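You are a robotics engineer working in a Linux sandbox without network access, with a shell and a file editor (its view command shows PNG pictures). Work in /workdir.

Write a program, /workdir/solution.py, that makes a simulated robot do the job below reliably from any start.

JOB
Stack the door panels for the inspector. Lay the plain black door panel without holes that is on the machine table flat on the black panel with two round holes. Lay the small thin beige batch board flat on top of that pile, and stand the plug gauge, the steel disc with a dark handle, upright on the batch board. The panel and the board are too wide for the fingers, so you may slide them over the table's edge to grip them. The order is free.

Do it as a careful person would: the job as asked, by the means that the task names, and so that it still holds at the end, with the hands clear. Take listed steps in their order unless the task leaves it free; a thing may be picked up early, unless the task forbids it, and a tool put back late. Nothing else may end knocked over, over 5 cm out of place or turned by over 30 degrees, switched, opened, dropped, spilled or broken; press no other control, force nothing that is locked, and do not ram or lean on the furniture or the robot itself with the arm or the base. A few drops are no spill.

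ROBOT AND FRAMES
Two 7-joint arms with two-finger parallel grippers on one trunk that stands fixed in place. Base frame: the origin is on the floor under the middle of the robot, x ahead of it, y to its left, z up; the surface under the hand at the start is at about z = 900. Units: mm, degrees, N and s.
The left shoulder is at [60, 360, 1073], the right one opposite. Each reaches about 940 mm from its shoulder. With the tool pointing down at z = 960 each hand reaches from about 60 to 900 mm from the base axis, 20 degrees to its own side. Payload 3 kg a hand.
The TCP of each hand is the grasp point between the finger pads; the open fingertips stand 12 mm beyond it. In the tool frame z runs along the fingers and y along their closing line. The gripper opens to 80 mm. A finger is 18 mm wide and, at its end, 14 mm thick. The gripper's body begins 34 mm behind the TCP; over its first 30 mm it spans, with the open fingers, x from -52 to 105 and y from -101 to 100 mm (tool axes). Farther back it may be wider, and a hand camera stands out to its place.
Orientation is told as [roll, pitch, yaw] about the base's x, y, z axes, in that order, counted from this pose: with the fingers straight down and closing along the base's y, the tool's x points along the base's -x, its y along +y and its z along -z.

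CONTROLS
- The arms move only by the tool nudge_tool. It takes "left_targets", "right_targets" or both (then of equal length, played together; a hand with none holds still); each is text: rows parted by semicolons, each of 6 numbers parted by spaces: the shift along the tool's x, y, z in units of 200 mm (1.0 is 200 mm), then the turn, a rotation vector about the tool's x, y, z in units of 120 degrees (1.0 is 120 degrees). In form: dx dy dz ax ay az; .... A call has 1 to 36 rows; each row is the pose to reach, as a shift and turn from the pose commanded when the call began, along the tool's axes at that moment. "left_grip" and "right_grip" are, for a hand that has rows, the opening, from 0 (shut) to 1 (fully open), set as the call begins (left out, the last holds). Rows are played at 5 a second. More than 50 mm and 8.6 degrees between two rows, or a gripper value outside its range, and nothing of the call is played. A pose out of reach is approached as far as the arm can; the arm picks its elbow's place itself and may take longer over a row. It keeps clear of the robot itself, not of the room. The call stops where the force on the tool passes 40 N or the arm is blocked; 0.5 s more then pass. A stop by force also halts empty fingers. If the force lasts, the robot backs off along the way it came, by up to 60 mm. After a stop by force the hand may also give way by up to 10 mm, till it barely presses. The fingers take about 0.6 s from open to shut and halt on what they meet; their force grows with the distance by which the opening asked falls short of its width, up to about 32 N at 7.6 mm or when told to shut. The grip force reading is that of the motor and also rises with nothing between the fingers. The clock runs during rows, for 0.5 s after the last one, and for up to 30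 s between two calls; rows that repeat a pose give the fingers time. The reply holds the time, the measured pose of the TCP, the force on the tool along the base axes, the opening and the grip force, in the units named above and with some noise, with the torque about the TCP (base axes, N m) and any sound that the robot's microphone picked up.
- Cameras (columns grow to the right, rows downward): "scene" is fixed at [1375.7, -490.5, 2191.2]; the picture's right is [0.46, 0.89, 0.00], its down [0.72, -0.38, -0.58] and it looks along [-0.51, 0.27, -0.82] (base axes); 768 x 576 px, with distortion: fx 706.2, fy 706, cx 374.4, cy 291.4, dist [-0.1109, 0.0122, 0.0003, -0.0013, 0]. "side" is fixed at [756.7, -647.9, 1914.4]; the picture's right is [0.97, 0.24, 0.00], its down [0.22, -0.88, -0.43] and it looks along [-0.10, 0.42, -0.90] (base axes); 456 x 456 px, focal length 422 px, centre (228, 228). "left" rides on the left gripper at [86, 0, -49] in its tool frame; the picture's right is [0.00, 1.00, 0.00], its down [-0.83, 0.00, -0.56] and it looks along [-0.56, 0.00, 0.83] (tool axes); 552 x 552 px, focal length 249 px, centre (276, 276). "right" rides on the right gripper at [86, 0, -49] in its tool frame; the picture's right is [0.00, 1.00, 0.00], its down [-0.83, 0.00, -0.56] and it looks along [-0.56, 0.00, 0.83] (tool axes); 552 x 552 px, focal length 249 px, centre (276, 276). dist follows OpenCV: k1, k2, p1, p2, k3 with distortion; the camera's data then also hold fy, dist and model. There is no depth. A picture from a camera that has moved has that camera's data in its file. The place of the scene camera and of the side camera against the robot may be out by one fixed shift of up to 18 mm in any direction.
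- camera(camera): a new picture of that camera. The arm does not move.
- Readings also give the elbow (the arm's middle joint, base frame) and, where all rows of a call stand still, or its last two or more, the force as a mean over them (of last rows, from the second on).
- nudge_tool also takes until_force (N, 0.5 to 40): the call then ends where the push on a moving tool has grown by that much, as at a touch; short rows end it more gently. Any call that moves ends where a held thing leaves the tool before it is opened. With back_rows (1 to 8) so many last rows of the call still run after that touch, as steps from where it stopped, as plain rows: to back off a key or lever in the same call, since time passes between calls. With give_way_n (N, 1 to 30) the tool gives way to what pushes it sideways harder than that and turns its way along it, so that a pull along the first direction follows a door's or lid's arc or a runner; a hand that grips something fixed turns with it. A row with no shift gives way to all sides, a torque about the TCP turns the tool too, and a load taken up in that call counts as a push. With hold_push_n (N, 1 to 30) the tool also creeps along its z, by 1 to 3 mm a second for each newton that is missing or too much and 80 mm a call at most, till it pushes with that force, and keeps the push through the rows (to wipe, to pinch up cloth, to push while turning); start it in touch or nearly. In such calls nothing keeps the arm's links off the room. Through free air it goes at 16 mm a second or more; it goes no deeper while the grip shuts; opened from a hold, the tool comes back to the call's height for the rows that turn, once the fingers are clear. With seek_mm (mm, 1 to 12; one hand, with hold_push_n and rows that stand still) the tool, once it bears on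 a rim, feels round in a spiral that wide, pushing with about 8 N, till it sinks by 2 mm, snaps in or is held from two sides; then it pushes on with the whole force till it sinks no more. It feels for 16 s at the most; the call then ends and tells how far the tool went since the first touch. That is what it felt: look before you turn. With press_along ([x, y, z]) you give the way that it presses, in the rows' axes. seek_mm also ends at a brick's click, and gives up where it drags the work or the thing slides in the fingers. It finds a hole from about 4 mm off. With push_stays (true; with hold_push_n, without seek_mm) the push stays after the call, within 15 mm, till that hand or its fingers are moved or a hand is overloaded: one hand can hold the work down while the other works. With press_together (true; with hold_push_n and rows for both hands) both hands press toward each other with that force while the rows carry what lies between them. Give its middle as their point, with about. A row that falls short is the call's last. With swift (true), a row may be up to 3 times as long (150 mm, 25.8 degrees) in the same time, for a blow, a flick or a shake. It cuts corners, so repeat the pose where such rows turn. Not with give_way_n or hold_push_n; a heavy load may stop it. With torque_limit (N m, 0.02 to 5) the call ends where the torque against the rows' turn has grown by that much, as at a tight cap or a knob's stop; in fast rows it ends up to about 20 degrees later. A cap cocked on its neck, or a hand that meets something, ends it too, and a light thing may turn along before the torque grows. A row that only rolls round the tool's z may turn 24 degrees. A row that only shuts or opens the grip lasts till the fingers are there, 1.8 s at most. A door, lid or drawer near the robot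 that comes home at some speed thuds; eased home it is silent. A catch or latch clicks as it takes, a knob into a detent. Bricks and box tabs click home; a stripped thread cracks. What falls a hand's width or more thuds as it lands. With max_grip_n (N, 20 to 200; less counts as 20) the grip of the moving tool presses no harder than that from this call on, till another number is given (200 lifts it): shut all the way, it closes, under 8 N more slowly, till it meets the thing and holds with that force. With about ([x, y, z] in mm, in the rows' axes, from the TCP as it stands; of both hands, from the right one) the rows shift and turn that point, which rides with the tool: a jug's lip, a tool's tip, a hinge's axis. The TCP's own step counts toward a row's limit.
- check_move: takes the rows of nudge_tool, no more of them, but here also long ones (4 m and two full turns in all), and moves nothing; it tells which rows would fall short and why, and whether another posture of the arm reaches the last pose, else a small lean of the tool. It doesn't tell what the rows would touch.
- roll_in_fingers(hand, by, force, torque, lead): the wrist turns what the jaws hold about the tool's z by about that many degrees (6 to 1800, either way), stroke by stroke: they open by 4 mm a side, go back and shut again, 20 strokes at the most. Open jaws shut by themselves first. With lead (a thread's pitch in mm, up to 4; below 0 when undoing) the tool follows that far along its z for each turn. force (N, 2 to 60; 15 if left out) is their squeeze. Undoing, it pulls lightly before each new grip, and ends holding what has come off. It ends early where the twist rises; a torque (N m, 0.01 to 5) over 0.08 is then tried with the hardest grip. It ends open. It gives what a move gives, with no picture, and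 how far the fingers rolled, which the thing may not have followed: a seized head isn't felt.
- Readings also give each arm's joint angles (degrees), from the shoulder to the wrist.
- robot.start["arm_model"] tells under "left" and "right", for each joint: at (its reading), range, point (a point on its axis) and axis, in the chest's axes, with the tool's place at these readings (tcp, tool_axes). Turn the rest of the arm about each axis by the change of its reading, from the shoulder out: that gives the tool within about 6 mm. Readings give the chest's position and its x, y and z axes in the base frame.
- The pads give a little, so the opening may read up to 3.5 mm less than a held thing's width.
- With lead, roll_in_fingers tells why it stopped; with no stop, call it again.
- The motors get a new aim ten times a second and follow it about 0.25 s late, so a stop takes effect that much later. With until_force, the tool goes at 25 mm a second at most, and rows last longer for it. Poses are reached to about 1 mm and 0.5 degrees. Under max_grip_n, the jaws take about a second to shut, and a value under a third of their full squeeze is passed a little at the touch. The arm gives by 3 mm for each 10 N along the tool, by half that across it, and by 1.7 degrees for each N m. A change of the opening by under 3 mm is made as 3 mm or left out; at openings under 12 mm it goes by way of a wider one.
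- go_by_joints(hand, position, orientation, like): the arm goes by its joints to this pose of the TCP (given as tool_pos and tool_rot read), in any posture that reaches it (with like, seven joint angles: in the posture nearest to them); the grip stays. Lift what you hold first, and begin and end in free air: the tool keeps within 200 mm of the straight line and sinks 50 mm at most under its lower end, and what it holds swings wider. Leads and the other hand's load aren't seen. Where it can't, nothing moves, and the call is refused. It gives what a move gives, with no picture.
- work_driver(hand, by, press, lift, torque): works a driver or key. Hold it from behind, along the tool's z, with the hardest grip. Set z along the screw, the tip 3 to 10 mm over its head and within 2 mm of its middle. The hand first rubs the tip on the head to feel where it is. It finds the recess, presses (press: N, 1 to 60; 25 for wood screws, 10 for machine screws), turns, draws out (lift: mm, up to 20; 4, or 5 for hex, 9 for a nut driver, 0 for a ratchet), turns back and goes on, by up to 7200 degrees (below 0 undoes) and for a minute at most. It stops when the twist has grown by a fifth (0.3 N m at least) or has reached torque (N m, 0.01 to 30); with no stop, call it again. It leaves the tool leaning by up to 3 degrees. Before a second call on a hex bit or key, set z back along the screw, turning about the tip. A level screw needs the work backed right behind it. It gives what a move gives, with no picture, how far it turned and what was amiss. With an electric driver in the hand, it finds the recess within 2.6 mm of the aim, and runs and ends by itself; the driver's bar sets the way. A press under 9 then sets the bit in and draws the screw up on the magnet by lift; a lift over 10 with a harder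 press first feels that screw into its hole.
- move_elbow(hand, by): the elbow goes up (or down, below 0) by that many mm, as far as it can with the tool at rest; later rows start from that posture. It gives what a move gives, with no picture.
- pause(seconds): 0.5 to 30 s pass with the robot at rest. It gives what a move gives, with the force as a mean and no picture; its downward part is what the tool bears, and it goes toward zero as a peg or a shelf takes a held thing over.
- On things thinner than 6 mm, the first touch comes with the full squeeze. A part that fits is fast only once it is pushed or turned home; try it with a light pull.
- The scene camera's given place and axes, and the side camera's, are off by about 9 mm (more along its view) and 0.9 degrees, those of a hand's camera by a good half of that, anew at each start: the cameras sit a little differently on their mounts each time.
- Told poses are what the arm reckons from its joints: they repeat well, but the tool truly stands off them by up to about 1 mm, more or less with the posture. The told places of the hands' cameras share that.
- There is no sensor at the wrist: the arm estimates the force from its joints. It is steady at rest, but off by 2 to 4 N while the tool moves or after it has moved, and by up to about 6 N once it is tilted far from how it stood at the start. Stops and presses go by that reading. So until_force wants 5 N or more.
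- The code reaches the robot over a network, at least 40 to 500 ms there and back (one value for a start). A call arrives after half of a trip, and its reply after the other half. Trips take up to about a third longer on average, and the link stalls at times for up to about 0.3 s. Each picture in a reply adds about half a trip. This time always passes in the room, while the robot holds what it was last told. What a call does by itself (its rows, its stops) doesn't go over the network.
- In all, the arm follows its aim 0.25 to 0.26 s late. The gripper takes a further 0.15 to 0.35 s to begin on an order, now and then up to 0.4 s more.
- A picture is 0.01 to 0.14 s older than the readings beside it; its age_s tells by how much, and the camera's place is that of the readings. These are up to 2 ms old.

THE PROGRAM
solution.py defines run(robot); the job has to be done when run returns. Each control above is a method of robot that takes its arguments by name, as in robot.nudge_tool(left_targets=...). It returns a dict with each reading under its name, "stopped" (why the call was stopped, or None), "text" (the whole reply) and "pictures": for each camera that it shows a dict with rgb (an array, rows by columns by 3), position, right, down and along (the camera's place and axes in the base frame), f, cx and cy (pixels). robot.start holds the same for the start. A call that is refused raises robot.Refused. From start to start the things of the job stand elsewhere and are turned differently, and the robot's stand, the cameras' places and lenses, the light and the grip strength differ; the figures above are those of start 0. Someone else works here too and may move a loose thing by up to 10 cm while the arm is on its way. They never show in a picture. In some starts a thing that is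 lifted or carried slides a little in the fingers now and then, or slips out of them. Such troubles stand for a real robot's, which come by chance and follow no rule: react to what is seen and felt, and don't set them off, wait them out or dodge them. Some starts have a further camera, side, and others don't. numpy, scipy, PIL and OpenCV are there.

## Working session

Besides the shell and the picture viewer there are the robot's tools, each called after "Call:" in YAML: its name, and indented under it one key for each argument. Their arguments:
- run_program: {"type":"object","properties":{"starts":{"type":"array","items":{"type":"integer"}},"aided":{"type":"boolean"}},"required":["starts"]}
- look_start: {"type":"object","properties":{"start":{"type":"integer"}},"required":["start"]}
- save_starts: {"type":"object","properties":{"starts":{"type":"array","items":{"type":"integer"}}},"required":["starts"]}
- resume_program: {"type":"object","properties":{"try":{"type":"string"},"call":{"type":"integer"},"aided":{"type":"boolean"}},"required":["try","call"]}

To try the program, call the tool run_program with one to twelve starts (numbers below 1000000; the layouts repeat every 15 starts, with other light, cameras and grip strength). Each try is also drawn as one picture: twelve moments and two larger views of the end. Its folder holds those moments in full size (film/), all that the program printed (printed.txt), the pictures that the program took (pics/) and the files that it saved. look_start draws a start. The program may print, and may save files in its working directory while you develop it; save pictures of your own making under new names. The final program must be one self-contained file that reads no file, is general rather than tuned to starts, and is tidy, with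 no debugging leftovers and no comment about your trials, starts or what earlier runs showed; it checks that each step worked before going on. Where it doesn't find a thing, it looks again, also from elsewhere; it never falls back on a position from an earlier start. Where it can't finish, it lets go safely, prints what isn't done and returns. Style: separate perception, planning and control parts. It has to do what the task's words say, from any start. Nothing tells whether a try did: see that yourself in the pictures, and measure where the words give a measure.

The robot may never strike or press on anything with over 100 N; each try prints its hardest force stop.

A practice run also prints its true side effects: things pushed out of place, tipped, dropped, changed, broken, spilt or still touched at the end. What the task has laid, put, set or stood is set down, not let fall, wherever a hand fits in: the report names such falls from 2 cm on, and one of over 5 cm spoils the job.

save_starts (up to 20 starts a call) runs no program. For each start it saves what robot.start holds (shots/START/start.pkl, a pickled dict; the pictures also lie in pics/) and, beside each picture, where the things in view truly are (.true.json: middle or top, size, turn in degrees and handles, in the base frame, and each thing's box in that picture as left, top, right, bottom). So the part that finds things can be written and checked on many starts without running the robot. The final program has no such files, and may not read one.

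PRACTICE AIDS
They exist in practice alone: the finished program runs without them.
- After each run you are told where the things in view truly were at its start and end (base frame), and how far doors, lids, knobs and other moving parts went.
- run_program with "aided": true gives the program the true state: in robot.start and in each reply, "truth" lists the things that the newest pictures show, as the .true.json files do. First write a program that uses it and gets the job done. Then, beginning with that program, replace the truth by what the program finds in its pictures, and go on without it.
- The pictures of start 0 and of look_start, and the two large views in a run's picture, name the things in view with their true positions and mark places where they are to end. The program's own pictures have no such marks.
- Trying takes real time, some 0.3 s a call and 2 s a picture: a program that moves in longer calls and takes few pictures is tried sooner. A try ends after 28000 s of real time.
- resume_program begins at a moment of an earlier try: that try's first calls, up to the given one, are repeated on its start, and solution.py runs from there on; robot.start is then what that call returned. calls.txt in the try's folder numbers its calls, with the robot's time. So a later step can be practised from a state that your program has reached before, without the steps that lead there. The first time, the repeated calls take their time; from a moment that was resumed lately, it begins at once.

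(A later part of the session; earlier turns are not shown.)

```bash
cd /workdir && cat parts/00_head.py parts/30_workplace.py parts/80_job.py
```

```text
"""Stack two door panels, a batch board and a plug gauge on a boring machine's table."""

import copy
import itertools
import math
from contextlib import contextmanager
from dataclasses import dataclass, replace
from functools import cached_property, partial

import cv2
import numpy as np
from scipy import linalg, ndimage, optimize, spatial
from scipy.sparse import csgraph, csr_matrix
from scipy.spatial.transform import Rotation
# ======================================================================================
# Model of the workplace and the things
# ======================================================================================

PANEL_SIZE = (360.0, 225.0, 18.0)
PANEL_RECESS = 2.4          # the field inside a panel's frame lies this much lower
PANEL_FIELD = (260.0, 125.0, PANEL_RECESS)
FRAME_WIDTH = (PANEL_SIZE[1] - PANEL_FIELD[1]) / 2
BOARD_SIZE = (140.0, 90.0, 6.0)
GAUGE_SIZE = (35.0, 35.0, 77.0)
SIZES = {"bored": PANEL_SIZE, "plain": PANEL_SIZE, "board": BOARD_SIZE, "gauge": GAUGE_SIZE}   # from the bottom up
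SUPPORTS = {upper: lower for lower, upper in itertools.pairwise(SIZES)}
TABLE_HEIGHT = 900.0

# The machine frame has its origin on the table's front edge, in front of the nearer boring
# head; x points into the table, y along the edge and z up from the table top.
# Parts: ranges of x, y and z, and a radius by which the part is rounded out.
MACHINE_PARTS = {
    "table": ((-4, 1100), (-2100, 655), (-900, 0), 1),
    "cupboard handles": ((-45, 0), (-1000, 0), (-900, -260), 10),
    "fence": ((343, 373), (-113, 252), (0, 22), 6),
    "offcuts": ((150, 400), (297, 640), (0, 22), 4),
    "hinge tray": ((258, 560), (-1290, -1083), (0, 70), 10),
    "near bit": ((144, 144), (0, 0), (207, 260), 30),
    "far bit": ((144, 144), (244, 244), (207, 260), 30),
    "near head": ((144, 144), (0, 0), (252, 1000), 57),
    "far head": ((144, 144), (244, 244), (252, 1000), 57),
    "depth stops": ((80, 150), (-25, 270), (385, 1000), 12),
    "head carriers": ((180, 340), (-95, 340), (430, 1000), 15),
    "carrier arms": ((340, 1100), (-70, 315), (310, 1000), 15),
    "control box": ((560, 700), (-885, -355), (131, 340), 6),
    "buttons": ((547, 560), (-585, -394), (167, 300), 7),
    "switches": ((534, 560), (-870, -612), (163, 300), 10),
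    "stop button": ((515, 560), (-860, -797), (160, 222), 10),
    "air valve": ((515, 700), (-1220, -890), (130, 300), 12),
    "gantry": ((650, 1100), (-2100, 655), (0, 330), 10),
    "trolley": ((-1000, -130), (425, 1500), (-900, -172), 20),
    "trolley load": ((-620, -235), (745, 1500), (-180, 400), 20),
}


@dataclass(frozen=True)
class Layout:
    """Where the machine and the four things of the job are; None for what is not known."""
    machine: np.ndarray = None
    bored: Block = None
    plain: Block = None
    board: Block = None
    gauge: Block = None
    doubt: float = 0.0          # by how much all of this may be off

    def without(self, *names):
        return replace(self, **dict.fromkeys(names))

    def things(self):
        return {name: getattr(self, name) for name in SIZES if getattr(self, name) is not None}

    def below(self, name):
        """The things that come before this one in the pile, wherever they are."""
        return list(self.without(*list(SIZES)[list(SIZES).index(name):]).things().values())

    def above(self, name):
        return list(self.without(*list(SIZES)[:list(SIZES).index(name) + 1]).things().values())

    def is_covered(self, name):
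        """Whether a thing of the same size lies on this one."""
        thing = getattr(self, name)
        return thing is not None and any(upper.size == thing.size and thing.covers(upper.middle, -40)
                                         and upper.top > thing.top + 5 for upper in self.above(name))

    @property
    def table_height(self):
        return self.machine[2, 3]

    @property
    def inward(self):
        """The heading that leads from the table's edge straight into the table."""
        return heading_of(self.machine[:3, 0])

    def depth_of(self, points):
        """How far points lie inside the table's front edge."""
        return apply(inverse(self.machine), points)[..., 0]

    def part(self, name):
        return Block.spanning(self.machine, *MACHINE_PARTS[name][:3])

    def floor_under(self, name, points):
        """The height at which a thing would find support at these points."""
        heights = np.full(len(points), self.table_height)
        for thing in self.below(name):
            in_field = (thing.size == PANEL_SIZE) & Block(thing.pose, PANEL_FIELD).covers(points)
            tops = thing.top - PANEL_RECESS * in_field - (points - thing.middle)[:, :2] @ thing.pose[:2, 2]
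            heights = np.where(thing.covers(points * (1, 1, 0) + thing.top * UP, 4), np.maximum(heights, tops), heights)
        return heights

    def resting_pose(self, name, place, lying=False):
        """The pose in which a thing comes to rest at a place (x, y and yaw)."""
        size, level = np.array(SIZES[name]), flat_frame(*place[:2], 0, place[2])
        if name == "gauge":
            floor = self.floor_under(name, level[None, :3, 3])[0]
            height, tilt = (14, 96) if lying else (size[2] / 2, 0)
            return level @ frame((0, 0, floor + height), turn_about(LEFT, tilt))
        grid = np.array(list(itertools.product(*np.linspace(-size / 2, size / 2, 21).T[:2], [0])))
        slope_x, slope_y, height = optimize.linprog(UP, -(grid + UP), -self.floor_under(name, apply(level, grid)),
                                                    bounds=(None, None)).x
        axes = turn_about(LEFT, -math.degrees(math.atan(slope_x))) @ turn_about(AHEAD, math.degrees(math.atan(slope_y)))
        return level @ frame((0, 0, height + size[2] / 2), axes)
# ======================================================================================
# The job
# ======================================================================================

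TITLES = {"bored": "the bored panel", "plain": "the plain panel", "board": "the batch board", "gauge": "the plug gauge"}
MOST_MISFIT = {"plain": (12.0, 4.0), "board": (25.0, 90.0)}     # mm and degrees off the middle of the support


def is_level(thing):
    return thing.pose[2, 2] > 0.999


def is_stacked(layout, name):
    """Whether a thing lies flat or stands upright on what it belongs on."""
    thing, support = getattr(layout, name), getattr(layout, SUPPORTS[name])
    return (thing is not None and support is not None and is_level(thing)
            and abs(thing.middle[2] - thing.size[2] / 2 - support.top) < PANEL_RECESS + 1
            and support.covers(thing.middle, GAUGE_SIZE[0] / 2 if name == "gauge" else 0))


def is_askew(layout, name):
    """Whether a stacked flat thing is too far off the middle of its support, and still free to be slid."""
    thing, support = getattr(layout, name), getattr(layout, SUPPORTS[name])
    misfit = np.linalg.norm((thing.middle - support.middle)[:2]), abs(wrap(thing.yaw - support.yaw, 180))
    return (np.any(np.greater(misfit, MOST_MISFIT[name]))
            and not any(upper.top > thing.top and upper.gap_to(thing) < 0 for upper in layout.above(name)))


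class Job:
    """Looks at the table and does what is left to do, step by step."""

    MOST_STEPS = 70
    MOST_SQUARINGS = 4

    def __init__(self, body, sight):
        self.body, self.sight = body, sight
        self.random = np.random.default_rng(0)
        self.resting = {}               # hand: the posture in which it has been put out of the way
        self.searches = {name: Search() for name in SIZES}
        self.squarings = 0
        self.failures = 0               # of late
        self.cargo = None               # while a thing is carried: its planner and its transfer

    @property
    def layout(self):
        return self.sight.layout

    def run(self):
        pictures = self.body.robot.start["pictures"]
        for hand, arm in self.body.arms.items():
            self.sight.calibrate(hand, pictures[hand], arm.width)
        self.study(pictures)
        for step in itertools.islice(iter(self.next_step, None), self.MOST_STEPS):
            self.attempt(step)
        for _ in range(3):
            if self.cargo:
                self.attempt(self.put_back)
            if not self.cargo and not self.is_retired():
                self.attempt(self.retire)
        self.report()

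    def next_step(self):
        """What is to be done next; None if all is done, or nothing more can be."""
        layout = self.layout
        if self.cargo:
            can_go_on = self.sight.is_seen(SUPPORTS[self.cargo[0].name]) and self.failures < 3
            return self.deliver if can_go_on else self.put_back
        if any(arm.strength is None for arm in self.body.arms.values()):
            return self.prepare
        for name in SIZES:
            if not self.is_known(name):
                return None if self.searches[name].is_exhausted else partial(self.look_for, name)
        for name in FLAT_KINDS:
            if not is_stacked(layout, name):
                return partial(self.fetch_flat if is_level(getattr(layout, name)) else self.pull_down, name)
            if is_askew(layout, name) and self.squarings < self.MOST_SQUARINGS:
                return partial(self.square, name)
        if not is_stacked(layout, "gauge"):
            return self.fetch_gauge
        return None if self.is_retired() else self.retire

    def attempt(self, step):
        print("STEP", getattr(step, "func", step).__name__, getattr(step, "args", ""), self.body.readings["time_s"])  # DEV
        try:
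            step()
            self.failures *= 0.7
        except Setback as setback:
            self.failures += 1
            print(f"Setback: {setback}.")
            self.note_loss()
            self.glance()

    def note_loss(self):
        """If the carried thing is gone from the hand, opens that and expects the thing below it."""
        if self.cargo and not self.carrier.is_holding:
            name, middle = self.cargo[0].name, self.load().middle
            self.cargo, carrier = None, self.carrier
            if self.sight.held:
                self.expect(name, self.layout.resting_pose(name, middle * (1, 1, 0)))
            carrier.let_go(FULL_OPENING)

    def report(self):
        undone = [f"{TITLES[name]} is not seen on {TITLES[support]}" for name, support in SUPPORTS.items()
                  if not (is_stacked(self.layout, name) and self.is_known(name))]
        if not self.is_retired():
            undone.append("the hands are not clear")
        print(f"Not done: {'; '.join(undone)}." if undone else "Done: the pile is stacked and the hands are clear.")

    # Getting about ---------------------------------------------------------------------

    def space(self, hand, other_posture=None):
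        other = self.body.other(hand)
        return Space(hand, self.body.arms[hand].model, self.layout,
                     robot_balls(other.model, other.posture if other_posture is None else other_posture))

    def spaces(self):
        """The room of each arm while the other one rests."""
        return {hand: self.space(hand, self.resting[self.body.other(hand).hand]) for hand in HANDS}

    def is_resting(self, hand):
        return hand in self.resting and np.abs(self.body.arms[hand].posture - self.resting[hand]).max() <= 3

    def is_retired(self):
        return all(self.is_resting(hand) for hand in HANDS)

    def rest(self, hand):
        if not self.is_resting(hand):
            space = self.space(hand)
            self.go_to(space, rest_fits(space))
            self.resting[hand] = self.body.arms[hand].posture

    def retire(self):
        """Folds both arms away and looks at the free table."""
        for hand in self.random.permutation(HANDS).tolist() if self.failures else HANDS:
            self.rest(hand)
        self.glance()

    def prepare(self):
        self.retire()
        for arm in self.body.arms.values():
            arm.try_grip()
        print("strength", [arm.strength for arm in self.body.arms.values()])  # DEV

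    def go_to(self, space, fits):
        """Takes the arm to the beginning of one of the fits, and gives that."""
        arm = self.body.arms[space.hand]
        for _ in range(3):
            found = plan_approach(space, arm.posture, fits, self.random)
            if not found:
                raise Setback(f"no free way is found for the {arm.hand} arm")
            if arm.travel(space, found[0]):
                return found[1]
            print("  strayed")  # DEV
        raise Setback(f"the {arm.hand} arm does not keep to its way")

    def approach(self, fits):
        """Clears the other arm away and takes the hand to where one of its fits begins; gives that."""
        arm = self.body.arms[min(fits, key=lambda fit: fit.cost).hand]
        self.rest(self.body.other(arm.hand).hand)
        fit = self.go_to(self.space(arm.hand), [fit for fit in fits if fit.hand == arm.hand])
        if arm.opening != fit.course.opening:
            arm.set_opening(fit.course.opening)
        return fit

    def make_ready(self, space, fit):
        """Makes sure that the arm can go through the course from the posture that it has come into."""
        arm = self.body.arms[fit.hand]
        end, clearance = course_outcome(space, arm.posture, fit.course)
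        if clearance < min(fit.clearance, 12) - 5 or arm.model.bulge(end, fit.postures[-1]) > arm.MOST_BULGE / 2:
            arm.settle(fit.postures[0])
            if course_outcome(space, arm.posture, fit.course)[1] < -8:
                raise Setback(f"the {arm.hand} arm has not come into the planned posture")

    # Looking ---------------------------------------------------------------------------

    def study(self, pictures):
        arms = self.body.arms.values()
        fingers, balls = zip(*(hand_hiders(arm.model, arm.posture, arm.pose, arm.width) for arm in arms))
        load = [self.load().grown(4)] if self.cargo else []
        self.sight.study(pictures, [*itertools.chain(*fingers), *load], np.concatenate(balls))

    def glance(self, *hands):
        """Studies new pictures from the fixed cameras and those of these hands."""
        pictures = {}
        for camera in self.body.robot.start["pictures"]:
            if camera in hands or camera not in HANDS:
                pictures |= self.body.call("camera", camera=camera)["pictures"]
        self.study(pictures)

    def expect(self, name, pose):
        self.sight.expect(name, pose)
        self.searches[name] = Search()

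    def is_known(self, name):
        """Whether a thing has been seen well, or as well as further looks are likely to show it."""
        return self.sight.is_sure(name) or (
            self.sight.is_seen(name) and self.searches[name].has_dwelt_on(getattr(self.layout, name)))

    def look_for(self, name):
        search = self.searches[name]
        target = search.next_target(self.layout, name)
        fits = [fit for space in self.spaces().values() for fit in look_fits(space, target, search.eyes)]
        if not fits:
            raise Setback(f"no place is found from which to look for {TITLES[name]}")
        hand = min(fits, key=lambda fit: fit.cost + self.whim()
                   + joint_distance(self.body.arms[fit.hand].posture, fit.postures[0]) / 60).hand
        self.approach([fit for fit in fits if fit.hand == hand])
        self.glance(hand)
        search.eyes.append(apply(self.body.arms[hand].pose, HAND_CAMERA[:3, 3]))
        if self.sight.is_sure(name):
            self.searches[name] = Search()

    def confirm(self, fit, name, planned):
        """Looks whether a thing is still about where it was planned for; gives the course shifted to match."""
        self.glance(fit.hand)
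        thing, axis = getattr(self.layout, name), 2 if name == "gauge" else 0
        if not self.sight.is_seen(name) or np.linalg.norm(thing.middle - planned.middle) > 8 or (
                abs(thing.pose[:3, axis] @ planned.pose[:3, axis]) < math.cos(math.radians(4))):
            raise Setback(f"{TITLES[name]} is not where it was taken to be")
        return fit.course.shifted((thing.middle - planned.middle) * (1, 1, 0))

    # Sliding ---------------------------------------------------------------------------

    def whim(self):
        """A random cost that makes the next try differ from those that have just failed."""
        return self.random.uniform(0, 40 * min(self.failures, 4))

    def slide(self, planner, fits):
        """Slides a flat thing by the best of these strokes."""
        name = planner.name
        if not fits:
            raise Setback(f"no way is found to slide {TITLES[name]}")
        whims = {manner: 2 * self.whim() for manner in (PINCH, PRESS, LEAN)}
        fit = self.approach([replace(fit, course=replace(fit.course, cost=fit.course.cost + self.whim()
                                                         + whims[fit.course.manner])) for fit in fits])
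        self.make_ready(self.space(fit.hand).without(name), fit)
        course = self.confirm(fit, name, planner.thing)
        print("  stroke", fit.hand, fit.course.manner.touches.__name__, len(fit.postures) - 2, "steps; cost", round(fit.cost), "cl", round(fit.clearance), "from thing", np.round(apply(inverse(planner.thing.pose), fit.course.legs["touch"][0][:3, 3])))  # DEV
        before = getattr(self.layout, name)
        self.expect(name, before.pose)
        motion = slide_with(self.body.arms[fit.hand], course)
        self.expect(name, motion @ before.pose)
        self.look_for(name)
        meant, made = (np.linalg.norm(outline - before.outline(), axis=1).mean()
                       for outline in (apply(motion, before.outline()), getattr(self.layout, name).outline()))
        if made < meant / 2 - 10:
            raise Setback(f"{TITLES[name]} has not followed the hand")

    def square(self, name):
        """Slides a stacked thing to the middle of its support."""
        self.squarings += 1
        planner = Slide(self.layout, name, SUPPORTS[name])
        self.slide(planner, planner.strokes(self.spaces(), place_of(getattr(self.layout, SUPPORTS[name]).pose)))

    def pull_down(self, name):
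        """Slides a flat thing off the edge that it leans on."""
        planner, spaces = Slide(self.layout, name), self.spaces()
        goal = planner.start + 80 * unit(planner.thing.pose[:3, 2] * (1, 1, 0))
        self.slide(planner, planner.strokes(spaces, goal) or planner.sidesteps(spaces, goal))

    # Carrying --------------------------------------------------------------------------

    @property
    def carrier(self):
        return self.body.arms[self.cargo[1].pick.hand]

    def loaded_space(self):
        planner, transfer = self.cargo
        return self.spaces()[transfer.pick.hand].without(planner.name).holding(transfer.load)

    def load(self):
        """A box round the carried thing."""
        middles, radii = np.split(self.loaded_space().load.balls, [3], axis=1)
        return Block.spanning(self.carrier.pose, *zip((middles - radii).min(0), (middles + radii).max(0)))

    def fetch_flat(self, name):
        """Carries a flat thing to its support if a hand can take it where it lies, else slides it toward the edge."""
        strength = min(arm.strength for arm in self.body.arms.values())
        sag = float(np.clip(3.2 * (22.5 - strength), 3, 26)) if name == "plain" else 4.0
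        is_face_down = self.sight.is_face_down(name) and self.failures < 4
        planner = FlatTransfer(self.spaces(), name, sag, is_face_down, self.random, self.whim)
        slide = Slide(self.layout, name)
        if self.whim() < 80 and (transfer := planner.plan()):
            self.carry(planner, transfer)
        else:
            self.slide(slide, planner.strokes_to_edge(slide))

    def fetch_gauge(self):
        """Stands the gauge on the board or, if it lies so that no hand can do that, lays it elsewhere."""
        for kind in (GaugeTransfer,) if is_upright(self.layout.gauge.pose) else (GaugeTransfer, GaugeShift):
            planner = kind(self.spaces(), self.random, self.whim)
            if transfer := planner.plan():
                return self.carry(planner, transfer)
        raise Setback(f"no way is found to move {TITLES['gauge']}")

    def carry(self, planner, transfer):
        name, pick, arm = planner.name, transfer.pick, self.body.arms[transfer.pick.hand]
        print("  transfer", arm.hand, {k: v for k, v in vars(transfer.grip).items() if k != "kind"}, round(transfer.pick.clearance), round(transfer.put.clearance), transfer.put.course.cost)  # DEV
        self.approach([pick])
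        self.make_ready(self.space(arm.hand).without(name), pick)
        course = self.confirm(pick, name, planner.thing)
        self.expect(name, getattr(self.layout, name).pose)
        self.cargo = planner, transfer
        pick_up(arm, course, transfer.grip.thickness)
        self.expect(name, None)
        if arm.travel(self.loaded_space(), transfer.way):
            self.put(planner, transfer.put)

    def deliver(self):
        """Plans anew how to take the carried thing to its support."""
        earlier, transfer = self.cargo
        planner = earlier.in_spaces(self.spaces())
        self.put(planner, self.go_to(self.loaded_space(), planner.puts(transfer.pick.hand, transfer.grip)))

    def put(self, planner, fit):
        self.make_ready(self.space(fit.hand), fit)
        course = self.confirm(fit, SUPPORTS[planner.name], planner.support)
        (stand_down if planner.name == "gauge" else lay_down)(self.carrier, course)
        self.cargo = None
        self.expect(planner.name, course.outcome)

    def put_back(self):
        """Sets the carried thing down where it was taken up."""
        planner, transfer = self.cargo
        space, course = self.loaded_space(), transfer.pick.course
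        self.go_to(space, fit_courses(space, [Course({"back": list(course.steps[::-1])})]))
        undo_pick(self.carrier, course)
        self.cargo = None
        self.expect(planner.name, planner.thing.pose)


def run(robot):
    Job(Body(robot), Sight()).run()
```

```bash
cd /workdir && sed -n 1,420p parts/54_skills.py
```

```text
# ======================================================================================
# Planning: sliding, gripping and laying flat things
# ======================================================================================

HOVER = 24.0                # fingers begin and end a slide this far over the thing


@dataclass(frozen=True)
class FlatKind:
    """How a panel or a board is handled."""
    size: tuple
    field: tuple            # length, width and depth of its sunken field
    grip_yaw: float         # the fingers point this far off its long axis
    depth: float            # the gripped edge lies this far behind the TCP
    push: float             # the palm pushes it this far, to be sure of that depth
    release_tilt: float     # the least tilt at which the shut hand clears what it is laid on
    shortfalls: tuple       # by how much its far edge may be landed short of its place, the best first
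    turn_cost: float        # of each degree by which it is laid askew
    press_places: tuple     # where it may be pressed, from its middle

    def top_at(self, point):
        """The height over its middle of what a fingertip meets at this point; None near an edge or a step."""
        place = np.abs(point[:2])
        beyond_field = (place - np.array(self.field[:2]) / 2).max()
        if (np.array(self.size[:2]) / 2 - place).min() < 14 or (self.field[2] and abs(beyond_field) < 13):
            return None
        return self.size[2] / 2 - self.field[2] * (beyond_field < 0)


FLAT_KINDS = {
    "plain": FlatKind(PANEL_SIZE, PANEL_FIELD, 90, PALM, 4, 26, (17, 42), 1.0,
                      tuple(itertools.product((0, -35, 35, -70, 70, -105, 105, -155, 155), (0, -35, 35, -85, 85)))),
    "board": FlatKind(BOARD_SIZE, (0, 0, 0), 0, 12, 0, 36, (12, 40, -18), 0.2,
                      tuple(itertools.product((0, -15, 15, -35, 35), (0, -20, 20)))),
}


def placed(thing, place):
    """The thing lying flat at a place (x, y, yaw), at the same height."""
    return Block(flat_frame(place[0], place[1], thing.middle[2], place[2]), thing.size)


def rim_balls(size):
    balls = ball_grid(size, 20.0)
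    return balls[(np.abs(balls[:, :2]) + balls[:, 3:] > np.array(size[:2]) / 2 - 1).any(1)]


def pinches(kind):
    """An upright hand has a panel's frame between its fingers, one of them in the sunken field."""
    x, y = (np.array(kind.size[:2]) + kind.field[:2]) / 4
    rims = [((along, y), 0) for along in (0, -50, 50, -100, 100)] + [((x, along), 90) for along in (0, -35, 35)]
    for (place, heading), side, flip in itertools.product(rims, (1, -1), (0, 180)):
        axes = tool_axes(heading + flip, 90, 0)
        middle = np.array([*place, 0]) * side
        inner = middle - axes[:, 1] * np.sign(middle @ axes[:, 1]) * (FULL_OPENING + FINGER_THICKNESS) / 2
        yield frame(middle + (kind.top_at(inner) + FINGERTIP) * UP, axes), middle, inner, 0.0


def presses(kind):
    """Both fingertips of an upright hand press on the thing."""
    for place, heading in itertools.product(kind.press_places, range(0, 360, 30)):
        axes, middle = tool_axes(heading, 90, 0), np.array([*place, 0])
        tops = {kind.top_at(middle + side * axes[:, 1] * (PRESS.opening + FINGER_THICKNESS) / 2) for side in (1, -1)}
        if len(tops) == 1 and None not in tops:
            yield frame(middle + (tops.pop() + FINGERTIP) * UP, axes), middle, middle, np.linalg.norm(place) / 3


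def leans(kind):
    """A slanting hand presses on the thing with the lowest corner of one fingertip."""
    corners = np.array([(x, y * (FULL_OPENING / 2 + FINGER_THICKNESS), FINGERTIP) for x in (-9, 9) for y in (-1, 1)])
    for heading, (pitch, roll), side in itertools.product(range(0, 360, 30), ((40, 165), (58, 155), (68, 90)), (1, -1)):
        axes = tool_axes(heading, pitch, roll * side)
        tip = min(corners @ axes.T, key=lambda corner: corner[2]) + 1.5 * UP
        for point in np.column_stack([kind.press_places, np.zeros(len(kind.press_places))]):
            if (top := kind.top_at(point)) is not None:
                yield frame(point + top * UP - tip, axes), point, point, np.linalg.norm(point) / 10 + (90 - pitch) / 5


@dataclass(frozen=True)
class Manner:
    """A way to put the hand on a flat thing in order to slide it."""
    touches: object         # gives tool poses in the thing's frame, where they draw it and press it, and their costs
    opening: float
    turns: bool             # whether it can turn the thing as well
    longest_lever: float    # it bears the torque of the thing's friction at so many mm
    sink: float             # the hand is sent this far below the top that it presses on


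PINCH = Manner(pinches, FULL_OPENING, True, 330, 0.0)
PRESS = Manner(presses, 66.0, True, 95, 5.5)
LEAN = Manner(leans, FULL_OPENING, False, 40, 6.0)


class Slide:
    """Plans how a flat thing is slid over the table or over its support."""

    STEP = np.array([20.0, 20.0, 5.0])
    TURN_COST = 1.5         # a degree counts as so many mm
    TRAVEL_PER_DEGREE = 3.0

    def __init__(self, layout, name, support=None):
        self.layout, self.name, self.kind, self.support = layout, name, FLAT_KINDS[name], support
        self.thing = getattr(layout, name)
        under = ("table",) if support is None else ("table", "bored", support)
        self.around = Obstacles.of(layout, under + (name,), gauge_margin=26)
        self.rim = rim_balls(self.thing.size)
        self.start = place_of(self.thing.pose)

    def poses(self, places):
        return place_frames(places) @ rest_of(self.thing.pose)

    def inside(self, points):
        """How far points are inside the part of what the thing lies on where it cannot tip off."""
        if self.support is None:
            return self.layout.depth_of(points) - 21
        support = getattr(self.layout, self.support)
        return (np.array(support.size[:2]) / 2 - 25 - np.abs(apply(inverse(support.pose), points)[:, :2])).min(1)

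    def gaps(self, places):
        """How far the thing keeps from other things, and its middle inside what it lies on."""
        poses = self.poses(places)
        return np.array([self.around.clearance_of(self.rim, poses) - 14, self.inside(poses[:, :3, 3])])

    def _is_free(self, places):
        return (self.gaps(places) >= np.minimum(self.gaps(self.start[None]), 0) - 1).all(0)

    @cached_property
    def _lattice(self):
        """A lattice of places round the start, with the cost of getting to each and the place before it."""
        depth = int(self.layout.depth_of(self.thing.middle) // self.STEP[0])
        shape, first = (max(depth, 12) + 8, 57, 36), (max(depth, 0) + 1, 28, 0)
        cells = np.indices(shape).reshape(3, -1).T
        places = self.start + ((cells - first) * self.STEP) @ self.layout.machine[:3, :3].T
        free = self._is_free(places)
        numbers, links = np.arange(len(cells)).reshape(shape), []
        for move in np.array(list(itertools.product((-1, 0, 1), repeat=3))):
            ends = np.roll(numbers, -move, (0, 1, 2)).ravel()
            usable = free & free[ends] & (cells[ends, :2] == cells[:, :2] + move[:2]).all(1) & move.any()
            cost = math.hypot(*move[:2]) * self.STEP[0] + abs(move[2]) * self.STEP[2] * self.TURN_COST
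            links.append((np.full(usable.sum(), cost), numbers.ravel()[usable], ends[usable]))
        costs, starts, ends = map(np.concatenate, zip(*links))
        return places, *csgraph.dijkstra(csr_matrix((costs, (starts, ends)), (len(cells),) * 2),
                                         indices=numbers[first], return_predecessors=True)

    def _nearest_node(self, goal):
        """The node of the lattice from which a goal place is best reached, and the cost of all the way."""
        places, costs, _ = self._lattice
        distances = np.linalg.norm(places[:, :2] - goal[:2], axis=1)
        costs = np.where((distances < 1.5 * self.STEP[0]) & (np.abs(wrap(places[:, 2] - goal[2], 180)) < 2.6),
                         costs + 1.2 * distances, np.inf)
        return costs.argmin(), costs.min()

    def cost(self, goal):
        return self._nearest_node(goal)[1] if self._is_free(goal[None])[0] else np.inf

    def way(self, goal):
        """The way to a goal place in short steps, as rows of x, y and yaw; None if there is none."""
        (places, _, before), (node, cost) = self._lattice, self._nearest_node(goal)
        if cost == np.inf:
            return None
        corners = [goal]
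        while node >= 0:
            corners.append(places[node])
            node = before[node]
        corners = np.array(corners[::-1])
        corners[:, 2] = np.unwrap(corners[:, 2], period=180)
        kept = [0]
        while kept[-1] < len(corners) - 1:
            kept.append(next(later for later in range(len(corners) - 1, kept[-1], -1) if later == kept[-1] + 1
                             or self._is_free(subdivide(corners[[kept[-1], later]], self.STEP)).all()))
        return subdivide(corners[kept], self.STEP)

    def strokes(self, spaces, goal):
        """Fits that slide the thing to a place, or as far toward it as a hand can, the best first."""
        way = self.way(goal)
        return [] if way is None else self._strokes_along(spaces, way)

    def sidesteps(self, spaces, goal):
        """Fits that slide it a little in some direction, for when no hand can begin the way to the goal."""
        ends = [self.start + 90 * heading_vector(heading) for heading in range(0, 360, 45)]
        ways = [subdivide([self.start, end], self.STEP) for end in ends]
        ways = [way[:leading(self._is_free(way))] for way in ways]
        ways = sorted((way for way in ways if len(way) > 2), key=lambda way: np.linalg.norm(way[-1, :2] - goal[:2]))
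        return next(filter(None, (self._strokes_along(spaces, way) for way in ways)), [])

    def _winding(self, way):
        """The way with a detour if it is too short for its turn: fingertips only turn a thing while it slides."""
        length, turn = np.linalg.norm(np.diff(way[:, :2], axis=0), axis=1).sum(), np.abs(np.diff(way[:, 2])).sum()
        detour = math.sqrt(max(0.0, (self.TRAVEL_PER_DEGREE * turn) ** 2 - length ** 2)) / 2
        bulge = detour * (1 - np.abs(np.linspace(-1, 1, len(way))))[:, None]
        ways = (subdivide(way + share * bulge * heading_vector(self.layout.inward + slant), self.STEP)
                for share in (1.0, 0.6) for slant in (0, 45, -45, 90, -90))
        return next((winding for winding in ways if self._is_free(winding).all()), way)

    def _strokes_along(self, spaces, way):
        headings = unit(np.diff(way[:, :2], axis=0) + 1e-9)
        shifting = way[:1 + leading(headings @ headings[0] > 0.9)] * (1, 1, 0) + (0, 0, way[0, 2])
        shifting = shifting[:leading(self._is_free(shifting))]
        whole = way if self.kind.field[2] else self._winding(way)
        manners = [(PINCH if self.kind.field[2] else PRESS, whole, whole)]
        # a hand that presses on the upper panel would drag the lower one along
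        if self.support != "bored" and len(shifting) > 1 and np.linalg.norm(shifting[-1] - shifting[0]) > 8:
            manners.append((LEAN, shifting, way))
        return sorted((fit for space in spaces.values() for manner in manners for fit in self._strokes(space, *manner)),
                      key=lambda fit: fit.cost)

    @staticmethod
    def _shares_left(places, way):
        """How much of a way is still to go at each of the places, which are taken for its first ones.

        Turning counts for much, as few hands can do it once the thing is at the edge.
        """
        lengths = np.concatenate([[0], np.cumsum(np.linalg.norm(np.diff(way[:, :2], axis=0), axis=1))])
        left = lengths[-1] - lengths[:len(places)] + 4 * np.maximum(0, np.abs(way[-1, 2] - places[:, 2]) - 2)
        return np.where(left < 4, 0.0, left / max(left[0], 1))

    def _strokes(self, space, manner, places, way, most=60):
        poses, clear = self.poses(places), space.without(self.name)
        holds, drawn, pressed, costs = map(np.array, zip(*manner.touches(self.kind)))
        drawn, pressed = ball_middles(poses, drawn), ball_middles(poses, pressed)
        corners = ball_middles(poses, apply(inverse(self.thing.pose), self.thing.outline()))
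        drags = unit(np.diff(corners, axis=0) + 1e-9) / 4
        torques = np.cross(corners[1:], drags).sum(1)[:, None] - np.cross(drawn[1:], drags.sum(1)[:, None])
        levers = np.abs(torques[..., 2]).T
        behind = np.maximum(0, (poses[0, :3, 3] - drawn[0]) @ drags[0].sum(0))
        inside = self.inside(pressed.reshape(-1, 3)).reshape(len(places), -1).T >= -6
        usable = (levers[:, 0] <= manner.longest_lever) & inside[:, 0] & (manner.turns | (behind <= 40))
        holds, levers, inside = holds[usable], levers[usable], inside[usable]
        if not len(holds):
            return []
        costs = (costs + behind / 8)[usable] + levers.mean(1) / 3
        touching = poses @ holds[:, None]
        hovering = frame(HOVER * UP) @ touching
        gaps = np.min([
            clear.room.clearance_of(np.concatenate([HAND_BALLS, WRIST_BALLS]), hovering.reshape(-1, 4, 4)),
            self.around.clearance_of(hand_balls(manner.opening), touching.reshape(-1, 4, 4))], axis=0)
        gaps = np.minimum.accumulate(gaps.reshape(len(holds), -1), axis=1)
        free = gaps >= 7
        free[:, 1:] &= (levers <= manner.longest_lever) & (inside[:, 1:] | (manner is PINCH))
        left = self._shares_left(places, way)
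        costs = costs[:, None] + (left > 0) * (250 - 200 * np.sqrt(np.maximum(0, 1 - left)))
        costs[~np.logical_and.accumulate(free, axis=1) | (np.arange(len(places)) == 0)] = np.inf
        hopes = (costs + tightness(gaps)).min(1)
        chosen = np.argsort(hopes)[:np.isfinite(hopes).sum()]
        chosen = np.concatenate([chosen[:most], chosen[most::max(1, len(chosen) // most)]])
        source, postures = starting_postures(clear, hovering[chosen, 0], 4)
        paths, clearances = clear.follow(postures, np.concatenate([hovering[:, :1], touching], axis=1)[chosen[source]])
        fits = []
        for hold, path, clearance in zip(chosen[source], paths, np.minimum(clearances[:, 1:], gaps[chosen[source]])):
            last = np.argmin(costs[hold] + tightness(clearance))
            if np.isfinite(costs[hold, last]) and clearance[last] >= 6:
                course = Course({"hover": [hovering[hold, 0]], "touch": [touching[hold, 0]],
                                 "slide": list(touching[hold, 1:last + 1]), "leave": [hovering[hold, last]]},
                                costs[hold, last], manner.opening, manner)
                fits.append(Fit(space.hand, course, path[:last + 2], clearance[last]))
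        if not fits:
            return []
        _, lifted = clear.follow(np.array([fit.postures[-1] for fit in fits]),
                                 np.array([fit.course.legs["leave"] for fit in fits]))
        return [replace(fit, clearance=min(fit.clearance, gap)) for fit, (gap,) in zip(fits, lifted) if gap >= 3]


@dataclass(frozen=True)
class EdgeGrip:
    """How a flat thing sits in fingers that came level at the middle of one of its edges.

    A bed is a flat frame under the thing's middle whose x points along the fingers.
    """
    kind: FlatKind
    roll: float
    tilt: float             # at which it is carried
    overturn: int = 0       # it is picked with the opposite roll, and rolled by so many degrees once it is lifted

    @property
    def length(self):
        return self.kind.size[0 if self.kind.grip_yaw == 0 else 1]

    @property
    def thickness(self):
        return self.kind.size[2]

    def _axes(self, bed, pitch):
        axes = tool_axes(heading_of(bed[:3, 0]), pitch, self.roll)
        return axes, axes[:, 1] * np.sign(self.roll), axes[:, 2]

    def holding(self, bed, tilt):
        """The shut hand's pose when the thing is tilted about its far lower edge."""
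        axes, above, ahead = self._axes(bed, tilt)
        return frame(apply(bed, (self.length / 2, 0, 0)) - (self.length - self.kind.depth) * ahead
                     + self.thickness / 2 * above, axes)

    def bearing(self, bed, rise, pitch, insertion):
        """The open hand's pose when the near edge rests on the lower finger, so far from its tip."""
        axes, above, ahead = self._axes(bed, pitch)
        edge = apply(bed, (self.length / 2 - math.sqrt(self.length ** 2 - rise ** 2), 0, rise))
        return frame(edge + FULL_OPENING / 2 * above + (insertion - FINGERTIP) * ahead, axes)

    def load(self, sag):
        """The held thing, both straight and sagging by so many degrees."""
        width = self.kind.size[1 if self.kind.grip_yaw == 0 else 0]
        balls = ball_grid((width, self.thickness, self.length), 45.0) + (0, 0, self.length / 2 - self.kind.depth, 0)
        sagging = moved_balls(frame(axes=turn_about((1, 0, 0), sag * np.sign(self.roll))), balls)
        return Load(np.concatenate([balls, sagging[balls[:, 2] > 0]]), 0, tool_axes(0, 58, self.roll)[2], 40.0,
                    self.length)

    def headroom(self, sag):
        """By how much the thing is lifted so that its far edge is well clear, even if it sags."""
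        sines = np.sin(np.radians([self.tilt, min(90.0, self.tilt + sag)]))
        return 40 + (self.length - self.kind.depth) * (sines[1] - sines[0])

    def pick(self, bed, sag):
        """Reaches in at an overhanging edge, tilts the thing on its far edge and lifts it."""
        bed, first = bed @ frame((self.kind.push, 0, 0)), replace(self, roll=wrap(self.roll - self.overturn))
        level, *tilting = [first.holding(bed, tilt) for tilt in subdivide([0, self.tilt], 7.0)]
        lifted = shifted(tilting[-1], (self.headroom(sag) + 35 * bool(self.overturn)) * UP)
        rolls = np.linspace(0, self.overturn, 1 + abs(self.overturn) // 45)
        return Course({"ready": [backed_off(level, self.kind.depth + FINGERTIP + 22)], "reach": [level],
                       "tilt": tilting, "lift": [lifted @ frame(axes=turn_about(UP, roll)) for roll in rolls]})

    def lay(self, bed, sag, last_pitch=54.0):
        """Sets the far edge down, lowers the near one on the open hand's finger and draws that out."""
        low = self.kind.release_tilt
        lowering = [self.holding(bed, tilt) for tilt in subdivide([self.tilt, low], 7.0)]
        drop = math.asin((FULL_OPENING - self.thickness) / 2 / self.length)
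        opened = (self.length * math.sin(math.radians(low) - drop), low, self.kind.depth + FINGERTIP - 2)
        sine, cosine = math.sin(math.radians(last_pitch)), math.cos(math.radians(last_pitch))
        last = (3 + 14 * cosine + 14 * sine, last_pitch, 14)
        halfway = (np.array(opened) + last) / 2 + (0, (last_pitch - low) / 4, 0)
        easing = [self.bearing(bed, *state) for state in subdivide([opened, halfway, last], (15, 7, 15))[1:]]
        drawn = shifted(easing[-1], -38 * bed[:3, 0])
        return Course({"above": [shifted(lowering[0], self.headroom(sag) * UP)], "land": lowering, "ease": easing,
                       "draw": [drawn], "leave": [shifted(drawn, 45 * UP - 8 * bed[:3, 0])]},
                      outcome=bed @ flat_frame(last[2], 0, self.thickness / 2, self.kind.grip_yaw))


def bed_of(thing, heading):
    return flat_frame(*thing.middle[:2], thing.middle[2] - thing.size[2] / 2, heading)


@dataclass
class Transfer:
    """How one hand takes a thing up and puts it down; a way to carry it between the two is known."""
    grip: object
    load: Load
    pick: Fit
    way: np.ndarray
    put: Fit

    @property
    def cost(self):
        return self.pick.cost + self.put.cost + self.load.leeway / 3


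# Ever more lenient searches for a way to carry. Each has its added cost, the surcharge and the number of
# the fits that it tries, the clearance that it wants, its rounds and the load's leeway.
CARRY_TRIALS = ((0, 6, 6, 20, 4, 0), (20, 26, 16, 15, 8, 0), (40, 26, 16, 15, 8, 30), (60, 6, 6, 18, 6, 150),
                (80, 26, 16, 15, 8, 150), (110, 56, 30, 10, 20, 150), (190, 136, 60, 10, 30, 150),
                (260, 206, 60, 5, 30, 300))


def spread_out(fits, surcharge, count):
    """Up to so many of the sorted fits that cost at most the surcharge more than the best."""
    good = [fit for fit in fits if fit.cost <= fits[0].cost + surcharge]
    return good[::math.ceil(len(good) / count)]


def plan_transfer(choices, random):
    """The best transfer that has a way to carry the thing, or None.

    Each choice is a cost, a grip, the space of an arm that holds the thing so, and the fits that
    pick it and put it down.
    """
    trials = []
    for cost, grip, space, picks, puts in choices:
        for penalty, surcharge, count, wanted, rounds, leeway in CARRY_TRIALS if picks and puts else ():
            some = [spread_out(fits, surcharge, count) for fits in (picks, puts)]
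            trials.append((cost + picks[0].cost + puts[0].cost + penalty, grip,
                           space.holding(replace(space.load, leeway=leeway)), *some, wanted, rounds))
    for _, grip, space, picks, puts, wanted, rounds in sorted(trials, key=lambda trial: trial[0]):
        found = Router(space, [fit.postures[-1] for fit in picks], [fit.postures[0] for fit in puts],
                       wanted, random).find(rounds)
        if found:
            return Transfer(grip, space.load, picks[found[1]], found[0], puts[found[2]])
    return None


class TransferPlanner:
    """Plans how a thing gets onto its support."""

    def __init__(self, spaces, name, random, whim):
        """spaces gives the room of each arm, and whim a random cost for each choice."""
        self.spaces, self.name, self.random, self.whim = spaces, name, random, whim
        self.thing = getattr(self.layout, name)

    @property
    def layout(self):
        return next(iter(self.spaces.values())).layout

    @property
    def support(self):
        return getattr(self.layout, SUPPORTS[self.name])

    def in_spaces(self, spaces):
        """This planner for a layout that has changed since."""
        planner = copy.copy(self)
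        planner.spaces = spaces
        return planner

    def _plan(self, picks_of):
        choices = []
        for hand, grip in itertools.product(self.spaces, self.grips):
            picks = picks_of(hand, grip)
            choices.append((self.whim(), grip, self.loaded(hand, grip), picks, self.puts(hand, grip) if picks else []))
        return plan_transfer(choices, self.random)


class FlatTransfer(TransferPlanner):
    """Plans how a flat thing gets from the table's edge onto its support, the other way up if it is face down."""

    def __init__(self, spaces, name, sag, is_face_down, random, whim):
```

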